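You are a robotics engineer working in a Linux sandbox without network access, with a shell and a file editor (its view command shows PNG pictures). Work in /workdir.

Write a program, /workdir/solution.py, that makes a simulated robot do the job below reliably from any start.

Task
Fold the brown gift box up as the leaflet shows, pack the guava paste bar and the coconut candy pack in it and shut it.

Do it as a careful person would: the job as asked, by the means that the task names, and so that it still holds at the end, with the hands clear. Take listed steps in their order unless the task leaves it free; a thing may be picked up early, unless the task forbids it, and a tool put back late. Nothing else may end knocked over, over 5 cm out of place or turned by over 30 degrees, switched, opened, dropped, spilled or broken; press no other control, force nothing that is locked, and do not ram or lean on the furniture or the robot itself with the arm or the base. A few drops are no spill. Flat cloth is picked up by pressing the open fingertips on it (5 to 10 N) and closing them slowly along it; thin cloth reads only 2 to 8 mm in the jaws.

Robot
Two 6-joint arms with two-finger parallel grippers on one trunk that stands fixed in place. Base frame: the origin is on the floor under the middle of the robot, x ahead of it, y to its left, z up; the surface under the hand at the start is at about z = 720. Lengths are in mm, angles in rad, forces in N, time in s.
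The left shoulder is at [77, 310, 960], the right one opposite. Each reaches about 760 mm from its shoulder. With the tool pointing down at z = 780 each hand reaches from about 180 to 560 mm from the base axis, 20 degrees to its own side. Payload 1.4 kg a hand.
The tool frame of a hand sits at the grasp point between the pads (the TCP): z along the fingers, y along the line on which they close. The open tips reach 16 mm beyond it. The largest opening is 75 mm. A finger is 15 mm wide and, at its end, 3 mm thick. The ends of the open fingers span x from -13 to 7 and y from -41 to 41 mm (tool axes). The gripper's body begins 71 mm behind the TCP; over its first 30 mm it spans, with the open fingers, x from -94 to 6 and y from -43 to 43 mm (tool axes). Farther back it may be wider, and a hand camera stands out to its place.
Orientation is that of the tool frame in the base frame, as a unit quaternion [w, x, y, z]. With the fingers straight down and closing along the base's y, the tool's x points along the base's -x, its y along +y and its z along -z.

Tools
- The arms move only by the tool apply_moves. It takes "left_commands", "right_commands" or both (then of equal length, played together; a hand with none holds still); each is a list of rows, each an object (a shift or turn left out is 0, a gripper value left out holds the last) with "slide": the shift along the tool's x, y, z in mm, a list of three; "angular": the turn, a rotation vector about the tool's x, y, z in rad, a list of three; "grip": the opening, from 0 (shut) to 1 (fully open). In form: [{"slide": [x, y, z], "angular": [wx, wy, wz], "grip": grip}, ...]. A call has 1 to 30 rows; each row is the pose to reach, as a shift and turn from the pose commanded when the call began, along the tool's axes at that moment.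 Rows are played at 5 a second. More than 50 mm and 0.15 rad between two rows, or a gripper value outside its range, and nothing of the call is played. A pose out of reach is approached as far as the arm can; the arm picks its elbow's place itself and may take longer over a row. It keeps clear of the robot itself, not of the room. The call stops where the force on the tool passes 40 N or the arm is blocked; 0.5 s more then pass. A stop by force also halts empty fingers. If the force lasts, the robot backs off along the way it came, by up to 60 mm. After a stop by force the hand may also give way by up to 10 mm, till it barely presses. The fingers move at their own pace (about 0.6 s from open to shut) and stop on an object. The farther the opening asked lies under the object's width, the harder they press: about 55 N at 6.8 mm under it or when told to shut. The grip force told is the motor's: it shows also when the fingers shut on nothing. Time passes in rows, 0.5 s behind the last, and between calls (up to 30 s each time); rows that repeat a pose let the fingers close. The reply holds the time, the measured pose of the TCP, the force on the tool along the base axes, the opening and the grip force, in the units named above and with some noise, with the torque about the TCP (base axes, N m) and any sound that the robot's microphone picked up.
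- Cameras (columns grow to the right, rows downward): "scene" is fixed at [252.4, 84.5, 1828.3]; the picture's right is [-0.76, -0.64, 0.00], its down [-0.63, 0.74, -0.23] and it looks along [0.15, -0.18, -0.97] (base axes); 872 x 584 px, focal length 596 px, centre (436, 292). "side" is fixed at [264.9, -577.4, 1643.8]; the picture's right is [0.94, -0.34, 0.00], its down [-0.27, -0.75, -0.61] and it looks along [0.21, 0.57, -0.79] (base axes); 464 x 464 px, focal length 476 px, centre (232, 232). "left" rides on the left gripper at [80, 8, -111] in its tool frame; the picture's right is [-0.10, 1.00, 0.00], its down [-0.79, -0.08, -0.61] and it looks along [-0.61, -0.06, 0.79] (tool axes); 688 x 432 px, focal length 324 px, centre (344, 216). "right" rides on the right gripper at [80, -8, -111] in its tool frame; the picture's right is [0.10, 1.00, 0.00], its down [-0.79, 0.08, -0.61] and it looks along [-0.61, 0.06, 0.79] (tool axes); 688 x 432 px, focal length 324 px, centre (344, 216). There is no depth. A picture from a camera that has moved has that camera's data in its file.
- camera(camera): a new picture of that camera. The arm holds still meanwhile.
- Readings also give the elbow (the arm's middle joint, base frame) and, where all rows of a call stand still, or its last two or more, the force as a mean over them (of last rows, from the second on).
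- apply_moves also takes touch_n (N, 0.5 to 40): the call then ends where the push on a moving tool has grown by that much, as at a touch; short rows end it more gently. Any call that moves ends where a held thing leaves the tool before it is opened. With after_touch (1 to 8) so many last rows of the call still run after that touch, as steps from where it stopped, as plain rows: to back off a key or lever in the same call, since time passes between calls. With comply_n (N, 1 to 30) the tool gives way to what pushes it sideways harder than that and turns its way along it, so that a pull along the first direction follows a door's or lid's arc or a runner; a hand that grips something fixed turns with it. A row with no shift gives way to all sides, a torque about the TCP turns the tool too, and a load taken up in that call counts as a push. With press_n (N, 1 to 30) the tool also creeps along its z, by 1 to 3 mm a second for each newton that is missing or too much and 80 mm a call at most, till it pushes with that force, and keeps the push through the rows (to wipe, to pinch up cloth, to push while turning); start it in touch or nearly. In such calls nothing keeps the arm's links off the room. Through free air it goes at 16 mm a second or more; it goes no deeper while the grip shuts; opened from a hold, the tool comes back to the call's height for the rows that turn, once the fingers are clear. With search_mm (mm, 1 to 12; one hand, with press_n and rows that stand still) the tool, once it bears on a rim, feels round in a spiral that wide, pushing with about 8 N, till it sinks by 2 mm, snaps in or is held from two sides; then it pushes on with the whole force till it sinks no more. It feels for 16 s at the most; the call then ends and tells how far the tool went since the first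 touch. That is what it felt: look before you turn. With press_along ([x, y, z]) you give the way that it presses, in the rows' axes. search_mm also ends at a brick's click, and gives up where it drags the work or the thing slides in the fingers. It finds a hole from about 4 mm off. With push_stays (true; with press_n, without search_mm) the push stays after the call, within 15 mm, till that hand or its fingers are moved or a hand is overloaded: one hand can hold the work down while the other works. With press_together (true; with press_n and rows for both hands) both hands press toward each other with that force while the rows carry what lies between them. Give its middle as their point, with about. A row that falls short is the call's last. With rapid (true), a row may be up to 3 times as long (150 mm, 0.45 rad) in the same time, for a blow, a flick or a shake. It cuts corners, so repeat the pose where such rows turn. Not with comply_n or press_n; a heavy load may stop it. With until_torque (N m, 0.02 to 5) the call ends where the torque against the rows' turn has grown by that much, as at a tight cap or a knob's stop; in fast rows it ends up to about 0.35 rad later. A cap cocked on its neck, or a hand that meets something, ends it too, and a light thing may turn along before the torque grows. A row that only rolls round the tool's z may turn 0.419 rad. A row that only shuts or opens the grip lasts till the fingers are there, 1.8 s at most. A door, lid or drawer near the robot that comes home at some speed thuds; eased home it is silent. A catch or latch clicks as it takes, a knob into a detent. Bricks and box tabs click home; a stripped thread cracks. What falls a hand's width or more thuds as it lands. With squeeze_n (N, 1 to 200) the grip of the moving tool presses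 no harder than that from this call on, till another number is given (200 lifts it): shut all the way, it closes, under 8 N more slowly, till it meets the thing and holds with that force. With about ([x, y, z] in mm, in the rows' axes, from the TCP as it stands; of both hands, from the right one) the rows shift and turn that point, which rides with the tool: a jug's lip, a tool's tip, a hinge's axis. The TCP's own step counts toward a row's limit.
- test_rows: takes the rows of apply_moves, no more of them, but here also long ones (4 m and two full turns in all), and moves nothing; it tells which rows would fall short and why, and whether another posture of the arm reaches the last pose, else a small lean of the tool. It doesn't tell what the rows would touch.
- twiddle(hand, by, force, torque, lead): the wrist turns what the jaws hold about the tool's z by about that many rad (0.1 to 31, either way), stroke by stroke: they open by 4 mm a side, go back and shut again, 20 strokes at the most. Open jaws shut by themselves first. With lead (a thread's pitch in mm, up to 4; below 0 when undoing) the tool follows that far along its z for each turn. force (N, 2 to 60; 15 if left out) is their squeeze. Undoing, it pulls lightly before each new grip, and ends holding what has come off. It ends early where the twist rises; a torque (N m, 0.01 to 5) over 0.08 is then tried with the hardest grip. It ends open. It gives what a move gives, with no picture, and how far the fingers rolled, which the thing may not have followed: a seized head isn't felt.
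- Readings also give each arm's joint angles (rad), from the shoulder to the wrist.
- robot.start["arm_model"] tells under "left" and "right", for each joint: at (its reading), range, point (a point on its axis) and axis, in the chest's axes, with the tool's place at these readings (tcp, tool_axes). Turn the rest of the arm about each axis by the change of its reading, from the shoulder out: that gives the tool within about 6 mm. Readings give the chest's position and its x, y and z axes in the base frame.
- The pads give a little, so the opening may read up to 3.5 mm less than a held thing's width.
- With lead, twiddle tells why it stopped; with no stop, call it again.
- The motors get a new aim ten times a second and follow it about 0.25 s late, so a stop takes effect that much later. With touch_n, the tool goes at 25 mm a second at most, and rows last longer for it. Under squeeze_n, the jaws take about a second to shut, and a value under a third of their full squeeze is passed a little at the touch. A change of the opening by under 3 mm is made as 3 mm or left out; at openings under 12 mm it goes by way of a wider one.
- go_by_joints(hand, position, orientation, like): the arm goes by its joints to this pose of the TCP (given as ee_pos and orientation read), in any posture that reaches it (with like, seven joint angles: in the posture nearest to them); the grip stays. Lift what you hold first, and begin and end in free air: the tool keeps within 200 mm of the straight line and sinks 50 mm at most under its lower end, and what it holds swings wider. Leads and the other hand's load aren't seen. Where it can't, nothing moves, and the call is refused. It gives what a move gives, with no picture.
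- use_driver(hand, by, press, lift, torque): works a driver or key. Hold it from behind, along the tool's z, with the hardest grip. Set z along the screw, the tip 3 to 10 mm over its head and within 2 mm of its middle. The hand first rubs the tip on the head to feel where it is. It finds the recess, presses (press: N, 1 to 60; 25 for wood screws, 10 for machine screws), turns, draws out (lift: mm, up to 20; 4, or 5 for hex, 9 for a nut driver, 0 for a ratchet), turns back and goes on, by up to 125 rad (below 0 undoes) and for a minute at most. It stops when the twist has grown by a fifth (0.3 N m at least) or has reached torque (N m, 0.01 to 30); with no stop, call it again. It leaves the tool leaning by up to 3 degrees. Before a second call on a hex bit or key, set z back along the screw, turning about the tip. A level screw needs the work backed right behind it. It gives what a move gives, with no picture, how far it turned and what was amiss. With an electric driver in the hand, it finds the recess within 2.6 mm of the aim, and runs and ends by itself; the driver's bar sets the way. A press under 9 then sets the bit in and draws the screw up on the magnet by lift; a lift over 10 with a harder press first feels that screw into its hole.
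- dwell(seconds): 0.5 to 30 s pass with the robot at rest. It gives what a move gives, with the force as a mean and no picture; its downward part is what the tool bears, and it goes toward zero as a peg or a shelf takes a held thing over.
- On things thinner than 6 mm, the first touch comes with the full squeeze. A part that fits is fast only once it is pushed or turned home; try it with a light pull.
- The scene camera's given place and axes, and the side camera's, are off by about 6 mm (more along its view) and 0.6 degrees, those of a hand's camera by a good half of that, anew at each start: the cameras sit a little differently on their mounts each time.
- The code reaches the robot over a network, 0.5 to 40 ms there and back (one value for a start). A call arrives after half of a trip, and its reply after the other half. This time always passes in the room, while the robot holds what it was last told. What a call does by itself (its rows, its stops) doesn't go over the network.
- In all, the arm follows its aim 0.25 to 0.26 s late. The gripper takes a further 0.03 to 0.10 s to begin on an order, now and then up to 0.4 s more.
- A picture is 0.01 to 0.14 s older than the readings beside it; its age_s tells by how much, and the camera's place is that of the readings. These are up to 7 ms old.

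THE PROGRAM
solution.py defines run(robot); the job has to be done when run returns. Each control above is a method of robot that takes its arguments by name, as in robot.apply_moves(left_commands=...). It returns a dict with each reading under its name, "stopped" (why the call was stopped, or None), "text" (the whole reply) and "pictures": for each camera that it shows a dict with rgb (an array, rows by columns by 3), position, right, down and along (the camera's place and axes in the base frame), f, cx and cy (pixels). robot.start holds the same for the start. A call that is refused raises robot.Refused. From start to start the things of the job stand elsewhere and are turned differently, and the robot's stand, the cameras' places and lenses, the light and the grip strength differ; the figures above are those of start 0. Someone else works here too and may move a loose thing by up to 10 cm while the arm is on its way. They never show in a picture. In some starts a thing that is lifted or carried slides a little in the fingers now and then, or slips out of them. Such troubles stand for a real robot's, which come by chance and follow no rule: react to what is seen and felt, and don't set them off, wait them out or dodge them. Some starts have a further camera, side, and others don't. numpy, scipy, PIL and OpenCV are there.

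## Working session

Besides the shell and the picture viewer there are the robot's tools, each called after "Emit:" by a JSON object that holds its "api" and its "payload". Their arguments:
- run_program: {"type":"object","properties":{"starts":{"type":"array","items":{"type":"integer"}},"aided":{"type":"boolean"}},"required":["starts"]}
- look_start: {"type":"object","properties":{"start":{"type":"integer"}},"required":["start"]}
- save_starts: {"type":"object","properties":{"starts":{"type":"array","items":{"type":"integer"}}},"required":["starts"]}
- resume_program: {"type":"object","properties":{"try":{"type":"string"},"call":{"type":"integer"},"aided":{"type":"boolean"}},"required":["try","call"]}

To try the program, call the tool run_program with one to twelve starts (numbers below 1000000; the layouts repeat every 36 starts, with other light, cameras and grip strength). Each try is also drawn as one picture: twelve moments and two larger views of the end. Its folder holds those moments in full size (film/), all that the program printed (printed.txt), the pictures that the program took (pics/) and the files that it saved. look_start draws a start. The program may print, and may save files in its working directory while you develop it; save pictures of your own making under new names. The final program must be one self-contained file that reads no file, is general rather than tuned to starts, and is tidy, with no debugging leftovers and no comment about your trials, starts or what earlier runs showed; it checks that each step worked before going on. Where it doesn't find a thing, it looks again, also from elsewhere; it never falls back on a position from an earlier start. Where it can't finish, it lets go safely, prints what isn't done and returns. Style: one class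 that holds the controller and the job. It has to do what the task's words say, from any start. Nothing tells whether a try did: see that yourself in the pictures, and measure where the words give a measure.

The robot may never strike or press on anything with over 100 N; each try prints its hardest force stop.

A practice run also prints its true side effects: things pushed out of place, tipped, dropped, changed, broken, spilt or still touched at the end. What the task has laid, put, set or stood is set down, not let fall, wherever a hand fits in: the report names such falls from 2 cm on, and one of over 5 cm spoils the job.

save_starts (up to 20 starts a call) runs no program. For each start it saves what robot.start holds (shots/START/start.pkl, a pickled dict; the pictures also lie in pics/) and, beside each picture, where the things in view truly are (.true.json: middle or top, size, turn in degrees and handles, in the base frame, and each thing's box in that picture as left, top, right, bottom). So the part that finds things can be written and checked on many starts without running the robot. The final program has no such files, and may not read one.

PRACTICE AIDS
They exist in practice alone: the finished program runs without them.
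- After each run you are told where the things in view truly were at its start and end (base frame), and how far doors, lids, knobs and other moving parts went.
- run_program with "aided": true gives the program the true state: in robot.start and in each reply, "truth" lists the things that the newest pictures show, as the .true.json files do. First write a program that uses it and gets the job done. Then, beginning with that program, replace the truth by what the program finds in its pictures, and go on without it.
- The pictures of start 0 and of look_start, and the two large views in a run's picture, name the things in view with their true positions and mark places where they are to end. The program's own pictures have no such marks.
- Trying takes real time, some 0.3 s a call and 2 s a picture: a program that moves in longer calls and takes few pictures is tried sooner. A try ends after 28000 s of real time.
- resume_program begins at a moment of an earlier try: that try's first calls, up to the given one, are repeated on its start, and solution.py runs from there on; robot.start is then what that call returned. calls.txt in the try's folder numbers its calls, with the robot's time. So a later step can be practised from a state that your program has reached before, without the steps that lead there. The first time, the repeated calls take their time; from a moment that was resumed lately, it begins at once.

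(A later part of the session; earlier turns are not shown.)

View /workdir/v/a.png

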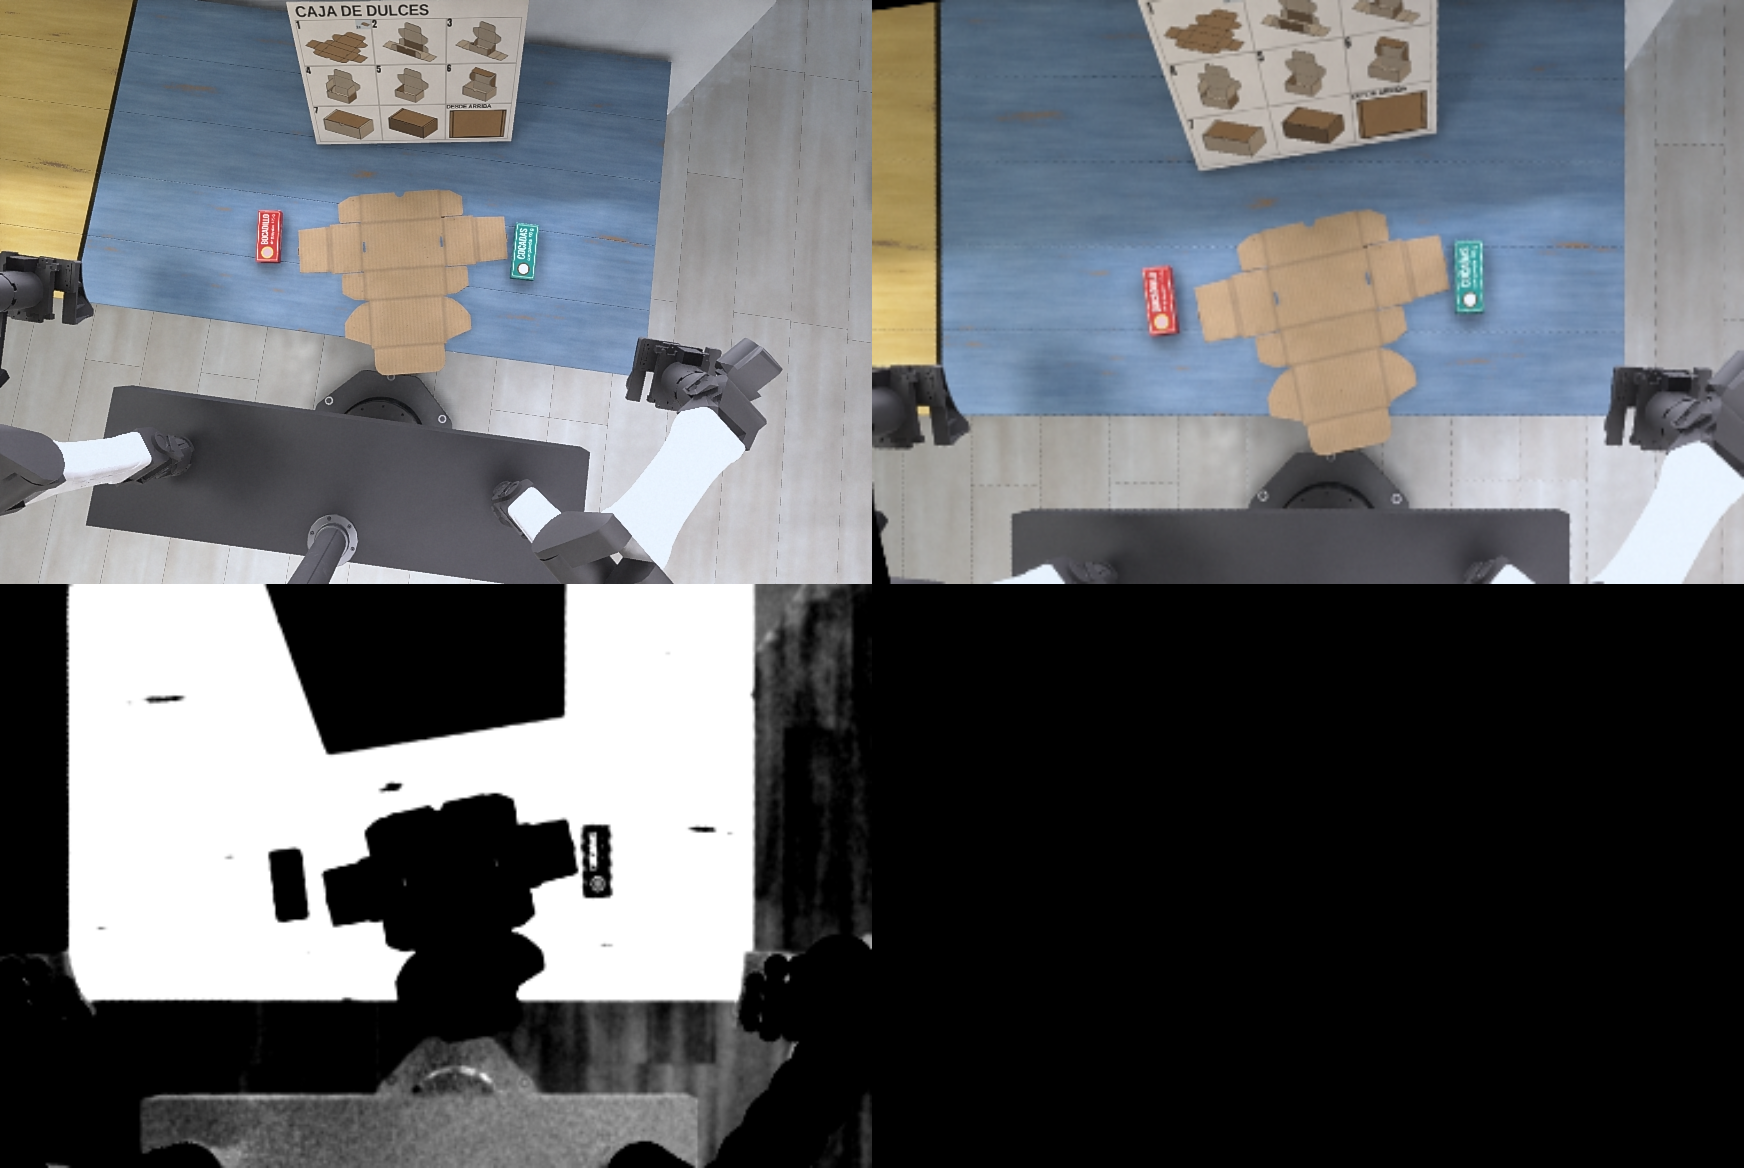

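```bash
cd /workdir && wc -l src/* && cat src/c_vision.py
```

```text
  250 src/a_head.py
  268 src/b_arm.py
  296 src/c_vision.py
  245 src/d_sight.py
  278 src/e_blank.py
  274 src/f_sides.py
  231 src/g_packs.py
   95 src/h_job.py
 1937 total
    # ---- Vision. A thing is a dict with its shape, its pose on the table and its creases' angles.

    def frames(self, thing):
        """The pose of each panel, as a map from the flat blank's coordinates."""
        shape, poses = thing['shape'], {}
        for name, (parent, point, (x, y), _) in shape['panels'].items():
            if parent is None:
                poses[name] = thing['pose'] @ frame(np.eye(3), (0, 0, shape['half']))
            else:
                rotation = turn(np.radians(thing['angles'][name]) * np.array([y, -x, 0]))
                poses[name] = poses[parent] @ frame(rotation, (*point, 0), (*point, 0))
        return np.array(list(poses.values()))

    @staticmethod
    def inside(shape, local):
        """How far points (panel, point, xy) lie outside their panels' outlines."""
        planes = shape['planes']
        return (local[..., :2] @ planes[:, :, :2].transpose(0, 2, 1) + planes[:, None, :, 2]).max(-1)

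    def distance(self, thing, points):
        poses = self.frames(thing)
        local = (points - poses[:, None, :3, 3]) @ poses[:, :3, :3]
        beside = np.maximum(self.inside(thing['shape'], local), 0)
        return np.hypot(beside, np.maximum(np.abs(local[..., 2]) - thing['shape']['half'], 0)).min(0)

    def view(self, camera):
        """Takes a picture and prepares it for fitting."""
        return self.prepare(camera, self.take(self.robot.camera(camera=camera))['pictures'][camera])

    def prepare(self, camera, picture):
        rgb = cv2.GaussianBlur(picture['rgb'].astype(np.float32), (0, 0), 0.9)
        log = np.log(rgb + 8)
        warm, green = log[..., 0] - log[..., 2], log[..., 1] - (log[..., 0] + log[..., 2]) / 2
        light = log.mean(-1)
        blue = warm < np.percentile(warm, 20)
        level = np.median(light[blue])

        def ramp(value, low, high):
            return np.clip((value - low) / (high - low), 0, 1)

        plain = ramp(np.abs(green - 0.03), 0.17, 0.09)
        table = ramp(warm, 0.0, -0.13) * plain
        card = ramp(warm, 0.2, 0.4) * plain
        red, teal = ramp(green, -0.07, -0.15), ramp(green, 0.09, 0.15) * ramp(warm, 0.25, 0.1)
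        white = ramp(light - level, 0.2, 0.4) * ramp(np.abs(warm - 0.08), 0.28, 0.18)
        evidence = {'box': card - np.maximum.reduce([table, red, teal, 0.5 * white]), 'table': table}
        for name, own, other in zip(PACKS, (red, teal), (teal, red)):
            evidence[name] = np.maximum(own, 0.6 * white) - np.maximum.reduce([table, other, card])
        scale = cv2.blur(rgb.mean(-1), (7, 7))[..., None] + 15
        given = frame(axes(picture['along'], np.array(picture['down'], float)), picture['position'])
        pose = self.camera_pose(camera, self.pose.get(camera, given))
        balls = np.vstack([self.balls(hand, self.q[hand], self.opening(hand)) for hand in HANDS])
        balls = balls[norm(balls[:, :3] - pose[:3, 3]) > balls[:, 3] + 30]
        view = dict(camera=camera, pose=pose, given=given, f=picture['f'], log=log, evidence=evidence, balls=balls,
                    centre=np.array([picture['cx'], picture['cy']]) - 0.5, clear=np.ones(light.shape, np.uint8),
                    slopes=[np.gradient(rgb, axis=axis) / scale for axis in (1, 0)])
        view['silhouette'] = np.where(self.against_table(view), evidence['box'], np.minimum(evidence['box'], 0))
        depths = (balls[:, :3] - pose[:3, 3]) @ pose[:3, 2]
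        for pixel, radius, depth in zip(project(view, balls[:, :3]), balls[:, 3], depths):
            if depth > 20:
                cv2.circle(view['clear'], pixel.astype(int).tolist(), int((1.15 * radius + 1) * view['f'] / depth), 0, -1)
        return view

    def against_table(self, view):
        """The pixels whose background is the table, and not the leaflet or the room with their card-like colours."""
        if not self.table:
            return True
        pose, pixels = view['pose'], np.dstack(np.indices(view['clear'].shape)[::-1])
        rays = ((pixels - view['centre']) / view['f']) @ pose[:3, :2].T + pose[:3, 2]
        x, y = (pose[k, 3] + rays[..., k] * (pose[2, 3] - TABLE) / np.maximum(-rays[..., 2], 1e-3) for k in (0, 1))
        return (x < self.table['leaflet'][0] - 8) & (y > self.table['sides'][0]) & (y < self.table['sides'][1])

    def camera_pose(self, camera, pose):
        """The true pose of a camera, from its hand's pose or from the pose that is given for it."""
        if camera in HANDS:
            return pose @ twist(self.error[camera][12:], TIP) @ self.mount[camera]
        return pose @ twist(self.error.get(camera, np.zeros(6)), np.zeros(3))

    @staticmethod
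    def hidden(view, points):
        """Whether an arm stands between the camera and each point."""
        eye = view['pose'][:3, 3]
        centres, radii = view['balls'][:, :3] - eye, view['balls'][:, 3]
        along = unit(points - eye) @ centres.T
        miss = (centres ** 2).sum(1) - along ** 2
        return ((miss < (1.15 * radii + 1) ** 2) & (along > 0) & (along < norm(points - eye)[:, None] + radii)).any(1)

    def edges(self, view, thing):
        """The points of the thing's edges that the camera should see, and their normals in the picture."""
        shape, poses, eye = thing['shape'], self.frames(thing), view['pose'][:3, 3]
        owner = shape['owner']
        rotations = poses[owner, :3, :3]
        points = np.einsum('nij,nj->ni', rotations, shape['points']) + poses[owner, :3, 3]
        outward, face = np.einsum('nij,nj->ni', rotations, shape['normals']), rotations[:, :, 2]
        across = unit(cross(cross(face, outward), points - eye))
        across *= np.sign((across * outward).sum(1))[:, None]
        points += shape['half'] * np.sign((across * face).sum(1))[:, None] * face
        pixels = project(view, points)
        depth = (points - eye) @ view['pose'][:3, 2]
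        keep = (depth > 40) & (np.abs(pixels - view['centre']) < view['centre'] - 5).all(1)
        keep[keep] = ~self.hidden(view, points[keep])
        owner, points, across, face, pixels, depth = (v[keep] for v in (owner, points, across, face, pixels, depth))
        origin = ((eye - poses[:, None, :3, 3]) @ poses[:, :3, :3])

        def first_hit(offset):
            rays = points + across * (offset * depth / view['f'] + 0.5)[:, None] - eye
            local = rays @ poses[:, :3, :3]
            reach = -origin[..., 2] / (local[..., 2] + 1e-9)
            hit = (reach > 0) & (self.inside(shape, origin + reach[..., None] * local) <= 0)
            hit[owner, np.arange(len(owner))] = False
            gap = np.where(hit, (reach - 1) * norm(rays), np.inf)
            return gap.min(0), gap.argmin(0)

        (near, behind), (far, _) = first_hit(2), first_hit(6)
        free = np.isinf(near) & np.isinf(far)
        parallel = np.abs((face * poses[behind, :3, 2]).sum(1)) > 0.85
        inner = np.isfinite(near) & (near > -6) & ~(parallel & (near < 10))
        keep = (free | inner) & (first_hit(-1)[0] > -8)
        normals = unit(across @ view['pose'][:3, :2])
        return dict(owner=owner[keep], points=points[keep], pixels=pixels[keep], normals=normals[keep],
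                    free=free[keep])

    @staticmethod
    def contrast(view, name, edges, offsets):
        """How much each edge point, shifted by each offset along its normal, looks like an edge."""
        normal = edges['normals'][:, None]
        spots = edges['pixels'][:, None] + offsets[:, None] * normal
        gx, gy = (sample(slope, spots) for slope in view['slopes'])
        nx, ny = normal[..., :1], normal[..., 1:]
        strength = norm(gx * nx + gy * ny) - 0.7 * norm(gx * ny - gy * nx)
        within, beyond = (sample(view['evidence'][name], spots + s * normal) for s in (-2.5, 2.5))
        fits = np.where(edges['free'][:, None], (within - beyond) / 1.2, np.minimum(within, beyond) + 0.4)
        return np.maximum(strength, 0) * np.clip(fits, 0, 1)

    def fit(self, views, name, thing, spread, ranges, shift=(0, 0), slack=None):
        """Moves the thing, its creases and the cameras till its edges lie on those in the pictures.

        spread: how far each crease's angle may be off; shift: the same for the thing's place (mm,
        degrees); slack: the same for each view's camera. Returns the thing, and for each view the
        camera's pose, the pictures' weight on that pose and the number of edge points found.
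        """
        shape = thing['shape']
        slack = slack or [(1e-3, 1e-3)] * len(views)
        creases = [shape['names'].index(crease) for crease in spread]
        sigma = np.r_[shift[0], shift[0], np.radians([shift[1], *spread.values()]),
                      np.repeat(np.array(slack) * (1, np.pi / 180), 3)] + 1e-6
        first, x = 3 + len(spread), np.zeros(len(sigma))
        pivot = thing['pose'][:3, 3]

        def state():
            angles = {crease: thing['angles'][crease] + d for crease, d in zip(spread, np.degrees(x[3:]))}
            pose = twist(np.r_[x[:2], 0, 0, 0, x[2]], pivot) @ thing['pose']
            cameras = [twist(step, at(view['pose'], FOCUS)) @ view['pose']
                       for step, view in zip(x[first:].reshape(-1, 6), views)]
            return {**thing, 'pose': pose, 'angles': {**thing['angles'], **angles}}, cameras

        for reach in ranges:
            now, cameras = state()
            poses, rows, misses, weights, counts = self.frames(now), [], [], [], []
            for i, (view, camera) in enumerate(zip(views, cameras)):
                view = {**view, 'pose': camera}
                edges = self.edges(view, now)
                counts.append(0)
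                if len(edges['free']) < 5:
                    continue
                offsets = np.arange(-reach - 1.5, reach + 1.6, 0.5)
                strength = self.contrast(view, name, edges, offsets)
                best = (strength * (1 - 0.6 * (offsets / (reach + 2)) ** 2)).argmax(1)
                peak = strength[np.arange(len(best)), best]
                share = np.maximum(strength - 0.6 * peak[:, None], 0) * (np.abs(offsets - offsets[best, None]) < 2.1)
                weight = np.clip((peak - 0.02) / 0.05, 0, 1) * np.where(edges['free'], 1, 0.3 * (reach < 7))
                local = at(inv(camera), edges['points'])
                normal = edges['normals']
                pull = np.c_[normal, -(normal * local[:, :2]).sum(1) / local[:, 2]] @ camera[:3, :3].T
                pull *= view['f'] / local[:, 2:]
                row = np.zeros((len(pull), len(x)))
                row[:, :2], row[:, 2] = pull[:, :2], cross(edges['points'] - pivot, pull)[:, 2]
                for column, k in enumerate(creases, 3):
                    _, point, (dx, dy), _ = shape['panels'][shape['names'][k]]
                    moment = cross(edges['points'] - at(poses[k], (*point, 0)), pull)
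                    row[:, column] = moment @ poses[k, :3, :3] @ (dy, -dx, 0) * shape['moves'][edges['owner'], k]
                centre = at(camera, FOCUS)
                row[:, first + 6 * i:first + 6 * i + 6] = -np.c_[pull, cross(edges['points'] - centre, pull)]
                rows.append(row)
                misses.append(share @ offsets / (share.sum(1) + 1e-9))
                weights.append(weight)
                counts[-1] = int((weight * (np.abs(misses[-1]) < 1.5)).sum())
            if not rows:
                normal_matrix = np.zeros((len(x), len(x)))
                break
            jacobian, miss, weight = np.vstack(rows), np.concatenate(misses), np.concatenate(weights)
            step = np.zeros(len(x))
            for _ in range(6):
                robust = weight / (1 + ((miss - jacobian @ step) / (0.5 + reach / 5)) ** 2) / (2 + reach)
                normal_matrix = jacobian.T @ (robust[:, None] * jacobian)
                step = np.linalg.solve(normal_matrix + np.diag(sigma ** -2.0),
                                       jacobian.T @ (robust * miss) - x / sigma ** 2)
            x += step
        now, cameras = state()
        blocks = [normal_matrix[k:k + 6, k:k + 6] for k in range(first, len(x), 6)]
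        return now, list(zip(cameras, blocks, counts))

    def agreement(self, views, box):
        """How well the box's silhouette and edges agree with the pictures."""
        outlines = [at(pose, np.c_[outline, np.zeros(len(outline))])
                    for pose, (*_, outline) in zip(self.frames(box), BOX['panels'].values())]
        total = 0
        for view in views:
            mask = np.zeros_like(view['clear'])
            for outline in outlines:
                cv2.fillPoly(mask, [np.round(4 * project(view, outline)).astype(np.int32)], 1, shift=2)
            pixel = norm(box['pose'][:3, 3] - view['pose'][:3, 3]) / view['f']
            total += view['silhouette'][mask & view['clear'] > 0].sum() * pixel ** 2 / 30
            edges = self.edges(view, box)
            if len(edges['free']):
                strength = self.contrast(view, 'box', edges, np.arange(-1.5, 1.6, 0.75)).max(1)
                total += (np.clip((strength - 0.03) / 0.08, 0, 1) - np.where(edges['free'], 0.5, 0.3)).sum()
        return total

    def sweep(self, views, box, creases):
        """Tries each crease over the range where it can be, and changes it where the pictures clearly speak for that."""
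        best = self.agreement(views, box)
        for _ in range(3):
            before = box
            for crease in creases:
                low, high = CREASE_RANGES[crease.split()[-1]]
                high = high if crease in self.begun else 13
                trials = [{**box, 'angles': {**box['angles'], crease: angle}} for angle in np.arange(low, high, 4.0)]
                scores = [self.agreement(views, trial) for trial in trials]
                if max(scores) > best + 7:
                    box, best = trials[np.argmax(scores)], max(scores)
            if box is before:
                break
        return box

    def plan_view(self, view, name, height=0.0):
        """A layer of evidence as seen on a level plane, on the table's map; 0 where an arm hides it."""
        points = np.dstack([MAP, np.full(MAP.shape[:2], TABLE + height)])
        layer = sample(view['evidence'][name] * view['clear'], project(view, points))
        layer[(points - view['pose'][:3, 3]) @ view['pose'][:3, 2] < 30] = 0
        return layer

    def search(self, view, name, thing, yaws, allowed=None):
        """Looks for the thing all over the table; returns its best pose and how well that matches."""
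        height = 2 * thing['shape']['half']
        layer, eye = self.plan_view(view, name, height), view['pose'][:3, 3]
        if allowed is not None:
            layer = np.where(allowed, layer, np.minimum(layer, 0))
        size = 76 if name == 'box' else 22
        layer = cv2.copyMakeBorder(layer.astype(np.float32), *[size] * 4, cv2.BORDER_CONSTANT, value=0)
        x, y, _ = place_of(thing['pose'])
        best = -1.0, thing['pose']
        for yaw in yaws:
            mask = np.zeros((2 * size + 1,) * 2, np.uint8)
            poses = self.frames({**thing, 'pose': on_table(x, y, yaw)})
            for pose, (*_, outline) in zip(poses, thing['shape']['panels'].values()):
                rays = at(pose, np.c_[outline, np.full(len(outline), thing['shape']['half'])]) - eye
                shadow = (eye + rays * (TABLE + height - eye[2]) / rays[:, 2:])[:, :2] - (x, y)
                cv2.fillPoly(mask, [np.round((shadow[:, ::-1] / CELL + size) * 4).astype(np.int32)], 1, shift=2)
            rim = cv2.dilate(mask, np.ones((9, 9), np.uint8)) - mask
            template = (mask - 0.6 * rim).astype(np.float32)
            score = cv2.matchTemplate(layer, template / np.abs(template).sum(), cv2.TM_CCORR)
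            spot = np.unravel_index(score.argmax(), score.shape)
            if score[spot] > best[0]:
                best = score[spot], on_table(*MAP[spot], yaw)
        return best[1], best[0]

    def survey(self, view):
        """Finds the table's edges and the foot of the leaflet."""
        blue = self.plan_view(view, 'table') > 0.5
        plane = np.dstack([MAP, np.full(blue.shape, TABLE)])
        bright = sample(view['log'].mean(-1), project(view, plane))
        blue &= bright > np.median(bright[blue]) - 0.5
        blue = cv2.morphologyEx(blue.astype(np.uint8), cv2.MORPH_OPEN, np.ones((4, 4), np.uint8)) > 0
        xs, ys = MAP[:, 0, 0], MAP[0, :, 1]
        front = xs[np.argmax(blue[:, np.abs(ys) < 450].mean(1) > 0.15)]
        sideways = ys[blue[(xs > front) & (xs < front + 300)].mean(0) > 0.15]
        points = plane.reshape(-1, 3)
        covered = np.zeros(blue.size, bool)
        for thing in self.things.values():
            near = norm(points - thing['pose'][:3, 3]) < 300
            covered[near] |= self.distance(thing, points[near]) < 14
        covered = covered.reshape(blue.shape) | (sample(view['clear'], project(view, plane)) == 0)
        rest = ~blue & ~covered & (bright > np.median(bright[blue]) - 0.4) & (MAP[..., 0] > front + 380)
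        rest &= (MAP[..., 0] < front + 560) & (np.abs(MAP[..., 1]) < 400)
        rest = cv2.morphologyEx(rest.astype(np.uint8), cv2.MORPH_OPEN, np.ones((5, 5), np.uint8))
        count, labels, stats, _ = cv2.connectedComponentsWithStats(rest)
        leaflet = front + 430, -330, 330
        if count > 1 and stats[1:, 4].max() > 600:
            cells = MAP[labels == 1 + stats[1:, 4].argmax()]
            foot = np.percentile(cells[:, 0], 0.5)
            low = cells[cells[:, 0] < foot + 90, 1]
            leaflet = foot, min(low.min(), low.max() - 440), max(low.max(), low.min() + 440)
        sideways = [*sideways, *(self.table['sides'] if self.table else ())]
        self.table = dict(front=front, sides=(min(sideways), max(sideways)), leaflet=leaflet)
```

```bash
cd /workdir && cat src/a_head.py && cat t11.py && cat dev.py | head -120
```

```text
"""Folds the roll-end gift box, packs the two sweets in it and shuts it.

Box frame: origin under the middle of the floor, x along the box toward its right side wall,
y toward the lid, z up. Lengths are in mm, forces in N, and angles in degrees unless they
are joint angles.
"""
import itertools
import re

import cv2
import numpy as np
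from scipy.optimize import least_squares, minimize

TABLE = 720.0
HANDS = ('left', 'right')
SIGN = {'left': -1, 'right': 1}
OTHER = {'left': 'right', 'right': 'left'}
TIP = np.array([0.0, 0.0, 15.0])
OPEN = 75.0
# The trunk's radius, and the front face and top of the plate that carries the arms.
TRUNK, PLATE_FRONT, PLATE_TOP = 175.0, 160.0, 895.0

JOINTS = [0, 1, 3, 4, 5, 6]
LOWER = np.array([-2.5, -1.45, 0.42, -1.5, 0.1, -2.0])
UPPER = np.array([2.9, 2.0, 2.95, 1.5, 3.04, 2.0])
STIFFNESS = np.array([80, 80, 80, 10, 10, 10]) * 1000.0
LINK_WEIGHT = np.array([0, 1.47, 0.98, 0.47, 0.4, 0.7]) * 9.81
SAG = np.radians([0, 0.05, 0.19, 0.6, 0.5, 0]) / 1000
POSTURES = ([0, 0.8, 1.2, 0.9, 1.57, 0], [0, 0.6, 2.0, -0.3, 1.57, 0])

# Balls (x, y, z, radius) that enclose the gripper's body and camera, and one finger.
HAND_BALLS = np.array(
    [(x, y, -70, 14) for x in (-82, -56, -31, -6) for y in (-30, 0, 30)]
    + [(-44, 0, z, 33) for z in (-105, -135, -166)]
    + [(-90, 0, -166, 40), (10, 0, -120, 12), (35, 0, -120, 12), (58, 0, -120, 12),
       (83, 0, -119, 24)], float)
FINGER_BALLS = np.array(
    [(0, 1, 11, 4), (-2, 2, 3, 6), (-12, 2, -4, 7), (-2, 3, -8, 7), (-24, 3, -16, 8),
     (-6, 4, -22, 9), (-38, 4, -28, 9), (-20, 5, -32, 10), (-6, 8, -44, 11), (-32, 8, -46, 12),
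     (-58, 8, -46, 12)], float)

FINGER_OUTLINE = np.array([(5.85, 6.3, -7), (5.85, 2.6, 15), (5.85, 0, 15), (-5.3, 0, 15), (-16.3, 0, 3)])

# How far the six joints, the arm's base and the hand's camera may be off; a point ahead of a camera.
ERROR_SPREAD = np.r_[np.radians([2.5] * 6), 5, 5, 5, np.radians([1] * 3), 0.4, 0.4, 0.4, np.radians([0.4] * 3)]
FOCUS = np.array([0.0, 0.0, 130.0])
# The right hand's azimuth, tilt, roll and height for the calibration's pictures.
ROUGH_LEANS = [(0, 0, 0, 130), (0, 22, 0, 90), (90, 35, 90, 110), (70, 10, 30, 100), (180, 10, -180, 70)]
FINE_LEANS = [(90, 55, 90, 45), (60, 50, 90, 70), (90, 25, 90, 50), (-90, 30, -90, 50), (0, 0, 0, 40),
              (90, 5, 0, 60), (90, 25, 0, 50), (90, 20, 40, 140)]

PACKS = {'guava paste bar': (110.0, 48.0, 20.0), 'coconut candy pack': (118.0, 50.0, 18.0)}
# A grip on a pack: the tilt along it, the distance behind its middle, and the skew.
PACK_GRIPS = [(12, 0, 0), (25, 0, 0), (25, 20, 0), (12, 0, 12), (12, 0, -12), (38, 0, 0), (38, 20, 0)]
SIDE_LANE = (0, 62, 355)
PLOUGH_LANE = (55, 68, 420)
SIDE_CREASES = {'outer': 90, 'strip': 88, 'inner': 92, 'front ear': 90, 'back ear': 90}
CREASE_RANGES = dict(front=(0, 96), back=(0, 100), lid=(-48, 96), tuck=(0, 104), outer=(0, 96), strip=(0, 96),
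                     inner=(0, 112), ear=(-52, 112), wing=(-8, 124))
STROKE_SPOTS = [(0, 242), (0, 165), (0, 82), (0, 0), (0, -85)] + [
    (s * x, y) for s in (1, -1) for x, y in ((108, -82), (108, 82), (120, 0), (102, 166), (188, 0))]


class Setback(Exception):
    """A step did not go as planned and may be tried again."""


def box_panels():
    """name -> (parent, a point of its crease, direction away from it, outline), all laid flat."""
    panels = {
        'floor': (None, (0, 0), (0, 1), [(-88, -51.5), (88, -51.5), (88, 51.5), (-88, 51.5)]),
        'front': ('floor', (0, -51.5), (0, -1), [(-85, -51.5), (-85, -114), (85, -114), (85, -51.5)]),
        'back': ('floor', (0, 51.5), (0, 1), [(85, 51.5), (85, 114.5), (-85, 114.5), (-85, 51.5)]),
        'lid': ('back', (0, 114.5), (0, 1),
                [(76.5, 114.5), (76.5, 213.5), (-76.5, 213.5), (-76.5, 114.5)]),
        'tuck': ('lid', (0, 213.5), (0, 1),
                 [(72.5, 213.5), (72.5, 252), (69, 263), (62, 269.5), (54, 271.5), (-54, 271.5),
                  (-62, 269.5), (-69, 263), (-72.5, 252), (-72.5, 213.5)])}
    sides = {
        'outer': ('floor', 88, [(88, -52.7), (151, -52.7), (151, 52.7), (88, 52.7)]),
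        'strip': ('outer', 151, [(151, -48.5), (158, -48.5), (158, 48.5), (151, 48.5)]),
        'inner': ('strip', 158, [(158, -48.3), (217.5, -45.3), (217.5, 45.3), (158, 48.3)]),
        'front ear': ('front', 85, [(85, -111.7), (106, -110.7), (131.5, -96), (131.5, -58),
                                    (128, -54.5), (85, -54.5)]),
        'back ear': ('back', 85, [(85, 54.5), (128, 54.5), (131.5, 58), (131.5, 96), (106, 110.7),
                                  (85, 111.7)]),
        'wing': ('lid', 76.5, [(76.5, 116.7), (90, 120.5), (104, 129.7), (117.7, 143.3),
                               (130, 159.5), (130, 188), (76.5, 206.7)])}
    for name, (parent, crease, outline) in sides.items():
        for side, s in SIGN.items():
            panels[f'{side} {name}'] = (f'{side} {parent}' if parent in sides else parent,
                                        (s * crease, 0), (s, 0), [(s * x, y) for x, y in outline][::s])
    return panels


def make_shape(panels, thickness):
    """Adds to the panels what the fitting needs: points along their edges and their half-planes."""
    names = list(panels)
    owner, points, normals = [], [], []
    planes = np.zeros((len(names), 10, 3))
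    moves = np.eye(len(names), dtype=bool)
    for k, (parent, _, _, outline) in enumerate(panels.values()):
        if parent:
            moves[k] |= moves[names.index(parent)]
        corners = np.array(outline, float)
        for j, (a, b) in enumerate(zip(corners, np.roll(corners, -1, 0))):
            normal = unit([b[1] - a[1], a[0] - b[0]])
            planes[k, j] = *normal, -normal @ a
            count = max(1, int(norm(b - a) / 5))
            for i in range(count):
                owner.append(k)
                points.append((*(a + (i + 0.5) / count * (b - a)), 0))
                normals.append((*normal, 0))
    return dict(panels=panels, names=names, half=thickness / 2, planes=planes, moves=moves,
                owner=np.array(owner), points=np.array(points), normals=np.array(normals))


def norm(v):
    return np.linalg.norm(v, axis=-1)


def unit(v):
    v = np.asarray(v, float)
    return v / (norm(v)[..., None] + 1e-12)


def cross(a, b):
    a, b = np.asarray(a, float), np.asarray(b, float)
    return a[..., [1, 2, 0]] * b[..., [2, 0, 1]] - a[..., [2, 0, 1]] * b[..., [1, 2, 0]]


def wrap(angle):
    return (angle + 180) % 360 - 180


def cos_sin(angle):
    return np.array([np.cos(np.radians(angle)), np.sin(np.radians(angle))])


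def turn(vector):
    return cv2.Rodrigues(np.asarray(vector, float))[0]


def turn_of(rotation):
    return cv2.Rodrigues(np.ascontiguousarray(rotation))[0].ravel()


def rx(angle):
    return turn((np.radians(angle), 0, 0))


def ry(angle):
    return turn((0, np.radians(angle), 0))


def rz(angle):
    return turn((0, 0, np.radians(angle)))


def frame(rotation, point, anchor=(0, 0, 0)):
    """The pose with this rotation that has its own point `anchor` at `point`."""
    pose = np.eye(4)
    pose[:3, :3] = rotation
    pose[:3, 3] = np.asarray(point, float) - rotation @ np.asarray(anchor, float)
    return pose


def twist(step, about):
    """A shift step[:3] with a turn step[3:] (rad) about a point."""
    return frame(turn(step[3:]), about + step[:3], about)


def on_table(x, y, yaw):
    return frame(rz(yaw), (x, y, TABLE))


def place_of(pose):
    return np.array([pose[0, 3], pose[1, 3], np.degrees(np.arctan2(pose[1, 0], pose[0, 0]))])


def at(pose, points):
    return np.asarray(points, float) @ pose[:3, :3].T + pose[:3, 3]


def inv(pose):
    return frame(pose[:3, :3].T, (0, 0, 0), pose[:3, 3])


def axes(z, y):
    z = unit(z)
    y = unit(y - z * (z @ y))
    return np.c_[cross(y, z), y, z]


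def lean(azimuth, tilt, roll=0):
    """Fingers tilted from straight down toward an azimuth; unrolled, the camera is underneath."""
    return rz(azimuth) @ ry(180 - tilt) @ rz(roll)


def finger(side, width):
    """The tip of the finger on the given side of the tool's y."""
    return TIP + (0, side * width / 2, 0)


def backed(pose, distance):
    return pose @ frame(np.eye(3), (0, 0, -distance))


def raised(pose, height):
    return frame(np.eye(3), (0, 0, height)) @ pose


def blend(a, b, t):
    rotation = turn(t * turn_of(b[:3, :3] @ a[:3, :3].T)) @ a[:3, :3]
    return frame(rotation, a[:3, 3] + t * (b[:3, 3] - a[:3, 3]))


def rows_between(a, b, step, angle=0.1):
    spin = norm(turn_of(b[:3, :3] @ a[:3, :3].T))
    return int(np.ceil(max(norm(b[:3, 3] - a[:3, 3]) / step, spin / angle, 1e-6)))


def ball_gap(a, b):
    return (norm(a[:, None, :3] - b[:, :3]) - a[:, 3:] - b[:, 3]).min()


def project(view, points):
    local = at(inv(view['pose']), points)
    return view['centre'] + view['f'] * local[..., :2] / np.maximum(local[..., 2:], 5)


def sample(image, pixels):
    pixels = np.asarray(pixels, np.float32)
    return cv2.remap(image, pixels[..., 0], pixels[..., 1], cv2.INTER_LINEAR)


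BOX = make_shape(box_panels(), 3.0)
SHAPES = {'box': BOX}
for _name, (_l, _w, _h) in PACKS.items():
    _outline = np.array([(-1, -1), (1, -1), (1, 1), (-1, 1)]) * (_l / 2, _w / 2)
    SHAPES[_name] = make_shape({'floor': (None, (0, 0), (0, 1), _outline)}, _h)

# The map of the table: cell size, and x and y of each cell.
CELL = 4.0
MAP = np.stack(np.meshgrid(np.arange(40, 1000, CELL), np.arange(-760, 760, CELL), indexing='ij'), -1)


class GiftBoxJob:
    """The controller of both arms, the vision and the job."""

from dev import *
import util
f=sorted(glob.glob('runs/096_start79/rec/obs*.pkl'))[1]
j,v,r=load(f); view=v[0]; rgb=r['pics'][0][1]['rgb']
plane=np.dstack([MAP,np.full(MAP.shape[:2],TABLE)])
top=sample(rgb,project(view,plane))
lay=np.clip(j.plan_view(view,'table')*255,0,255).astype(np.uint8)
k=lambda a: cv2.resize(a[::-1,::-1],(872,584))
util.sheet([rgb,k(top),k(np.dstack([lay]*3))],2,'a')
import sys,os,glob,pickle,time,copy,traceback,importlib
import numpy as np
import job
from job import *
np.set_printoptions(precision=1,suppress=True,linewidth=200)
TR={'front wall':'front','back wall':'back','lid':'lid','tuck flap':'tuck'}
for w in HANDS:
    TR.update({w+' outer wall':w+' outer',w+' wall top':w+' strip',w+' inner wall':w+' inner',w+' front ear':w+' front ear',w+' back ear':w+' back ear',w+' lid wing':w+' wing'})
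def short(n): return n.replace('left ','L').replace('right ','R').replace('front ear','fe').replace('back ear','be')
def true_box(T):
    b=T['box']; a=[]; w=[]
    for n,t in T.items():
        if n in TR and BOX['panels'][TR[n]][0]=='floor' and not t.get('old'): a.append(BOX['panels'][TR[n]][1]); w.append(t['pivot'][:2])
    yaw=b['yaw']
    if not a: a=[(0,0)]; w=[b['centre'][:2]]
    a=np.array(a,float); w=np.array(w,float)
    if len(a)>2:
        za=(a-a.mean(0))@[1,1j]; zw=(w-w.mean(0))@[1,1j]; yaw=np.degrees(np.angle((zw*za.conj()).sum()))
    c=w.mean(0)-rz(yaw)[:2,:2]@a.mean(0)
    return on_table(*c,yaw),{TR[n]:t['now'] for n,t in T.items() if n in TR and not t.get('old')}
class Proxy:
    def __init__(s,robot,start=None,n=0,T=None):
        s.r=robot; s.n=n; s.start=start or robot.start; s.Refused=robot.Refused; s.T=T or {}; s.t=0; s.say=print; s.harvest(robot.start); s.hook=None
    def harvest(s,r,keep=False):
        if r.get('truth'):
            for t in s.T.values(): t['old']=t.get('old') if keep else True
            for t in r['truth']: s.T[t['name'].replace('brown gift box','box').replace('box ','')]=dict(t)
        s.t=r.get('time',s.t)
    def __getattr__(s,name):
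        def call(**k):
            s.n+=1; r=getattr(s.r,name)(**k); s.harvest(r)
            extra=[l for l in r['text'].split('\n') if not l.startswith(('left_','right_','time','chest','left joints','right joints','stops so'))]
            if extra and name!='camera': s.say('   !!',[e[:150] for e in extra])
            if s.hook: s.hook(name,r)
            return r
        return call
class Stop(Exception): pass
NEW=dict(begun=set(BOX['names'])-{'lid'})
SKIP=('A0','robot','log','scene','o','depth','index','skip','raw')
class Dev(GiftBoxJob):
    def __init__(s,robot,resume=None,**o):
        s.log=open('log.txt','w'); s.o=o; s.depth=0; s.index=0; s.skip=0; s.raw=[]; os.makedirs('rec',exist_ok=True)
        if robot.start.get('time',0)>0.5:
            S=os.path.basename(os.getcwd()).split('_')[1]; ck=None
            for f in sorted(glob.glob('/workdir/runs/*_%s/rec/ck*.pkl'%S))[::-1]:
                if int(os.path.basename(os.path.dirname(os.path.dirname(f)))[:3])<60: continue
                if resume and ('/%03d_'%resume) not in f: continue
                c=pickle.load(open(f,'rb')); L=c['state']['last']
                if abs(L['time']-robot.start['time'])<0.25 and all(np.abs(np.subtract(L[h+'_ee_pos'],robot.start[h+'_ee_pos'])).max()<1 for h in HANDS): ck=c; break
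            print(f,file=s.log)
            s.robot=Proxy(robot,ck['start'],int(os.path.basename(f)[2:-4]),ck['T']); s.__dict__.update(ck['state']); s.skip=ck['index']
            for t in [s.box,*s.things.values(),*([s.grasp['box']] if s.grasp else [])]: t['shape']=SHAPES[t['shape']] if isinstance(t['shape'],str) else t['shape']
            for k,v in NEW.items(): s.__dict__.setdefault(k,copy.deepcopy(v))
            s.robot.say=s.say; s.scene=ck['scene'] and s.prepare('scene',ck['scene']); s.rawscene=ck['scene']
        else:
            p=Proxy(robot); p.say=s.say; s.rawscene=None; super().__init__(p)
    def loud(s):
        st=[f.name for f in traceback.extract_stack() if f.filename.endswith('job.py')]
        return any(w in st for w in s.o.get('verbose',()))
    def play(s,paths,**k):
        if not s.loud() or any(f.name in ('travel','withdraw','hold_box','release_box') for f in traceback.extract_stack()): return super().play(paths,**k)
        n=s.o.get('split',30); L=len(next(iter(paths.values())))
        for i in range(0,L,n):
            super().play({h:p[i:i+n] for h,p in paths.items()},**k); k={}; s.trace(paths)
    def trace(s,hands):
        Bi=inv(s.box['pose']); txt=''
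        for cam in s.o.get('shots',()): s.robot.harvest(s.robot.r.camera(camera=cam),keep=True); s.robot.n+=1
        for h in hands: txt+=f" {h[0]}{at(Bi,at(s.pose[h],TIP))} lag{Bi[:3,:3]@(at(s.aim[h],TIP)-at(s.pose[h],TIP))} w{s.opening(h):.1f}"
        if 'box' in s.robot.T:
            B,A=true_box(s.robot.T); o=s.__dict__.get('A0',{}); s.A0={**o,**A}
            txt+=''.join(f' {k[0]}{at(inv(B),s.robot.T[k]["centre"])}' for k in PACKS if s.o.get('tp') and k in s.robot.T and not s.robot.T[k].get('old'))+f" box{place_of(B)} t{s.robot.T['box']['tilt']:.0f} "+' '.join(f'{short(k)}={v:.0f}' for k,v in A.items() if abs(v-o.get(k,0))>0.9)
            for k,v in A.items():
                if abs(v-o.get(k,0))<=0.9: s.A0[k]=o.get(k,0)
        s.say('    .',s.where().split('/')[-1],txt)
    def say(s,*a): print(f'{s.robot.n:3d} {s.robot.t:4.0f}',*a,file=s.log,flush=True)
    def where(s):
        st=[f.name for f in traceback.extract_stack() if f.filename.endswith('job.py')]
        return '/'.join([x for x in st if x not in('run','work','until','fold','play','move','move_hands','on_flat','<lambda>','track','make_room','observe','view','<listcomp>')][-3:])
    def state(s): return copy.deepcopy({k:v for k,v in s.__dict__.items() if k not in SKIP+('rawscene',)})
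    def until(s,aim,done,step,*a,**k):
        top=s.depth==0
        if top:
            s.index+=1
            if s.index<s.skip: return
        def wrapped(*a):
            s.say('  '*(s.depth-1)+'## '+aim,'cpu %.0f'%time.process_time())
            s.o['tries']=s.o.get('tries',999)-1
            if s.o['tries']<0: raise Stop
            try: step(*a)
            except Setback as e: s.say('   SETBACK',e,'in',[f.name for f in traceback.extract_tb(e.__traceback__)][1:]); raise
        if top and not done():
            pickle.dump(dict(state=s.state(),start={k:v for k,v in s.robot.start.items() if k!='truth'},T=s.robot.T,index=s.index,scene=s.rawscene),open('rec/ck%d.pkl'%s.robot.n,'wb')); s.say('ck',s.robot.n)
            if s.o.get('stop') and s.o['stop'] in aim: raise Stop
            s.o['count']=s.o.get('count',99)-1
            if s.o['count']<0: raise Stop
        s.depth+=1
        try: super().until(aim,done,wrapped,*a,**k)
        finally: s.depth-=1
    def view(s,camera):
        pic=s.take(s.robot.camera(camera=camera))['pictures'][camera]; s.raw.append((camera,pic))
        if camera=='scene': s.rawscene=pic
        return s.prepare(camera,pic)
    def fit_box(s,views,*a,**k):
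        rec=dict(state=s.state(),pics=s.raw[-len(views):],args=a,T=copy.deepcopy(s.robot.T),where=s.where()); s.raw=[]
        pickle.dump(rec,open('rec/obs%03d.pkl'%s.robot.n,'wb'))
        tips={h:at(s.pose[h],TIP) for h in HANDS}; t=time.process_time()
        super().fit_box(views,*a,**k)
        Bi=s.box['pose'][:3,:3].T
        txt=' '.join(f"{v['camera'][0]}{Bi@(at(s.pose[v['camera']],TIP)-tips[v['camera']])}" for v in views[1:] if v['camera'] in HANDS)
        if 'box' in s.robot.T:
            B,A=true_box(s.robot.T); e=place_of(s.box['pose'])-place_of(B); e[2]=wrap(e[2])
            txt+=f' err{e} '+' '.join(f'{short(k)}={v:.0f}'+(f'({s.angle(k)-v:+.0f})' if abs(s.angle(k)-v)>2.5 else '') for k,v in A.items() if abs(v)>3 or abs(s.angle(k)-v)>3)
            if s.o.get('override'):
                bad={k:v for k,v in A.items() if abs(s.angle(k)-v)>s.o['override']}
                if bad: s.expect(**bad); txt+=' OVERRIDE'
        s.say('  obs',s.where(),place_of(s.box['pose']),txt)
    def sighting(s,view):
        pickle.dump(dict(state=s.state(),pics=s.raw[-1:] or [('scene',s.rawscene)],T=copy.deepcopy(s.robot.T)),open('rec/sight%03d.pkl'%s.robot.n,'wb'))
        r=super().sighting(view)
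        if r is None: s.say('   no sighting',view['camera'])
```

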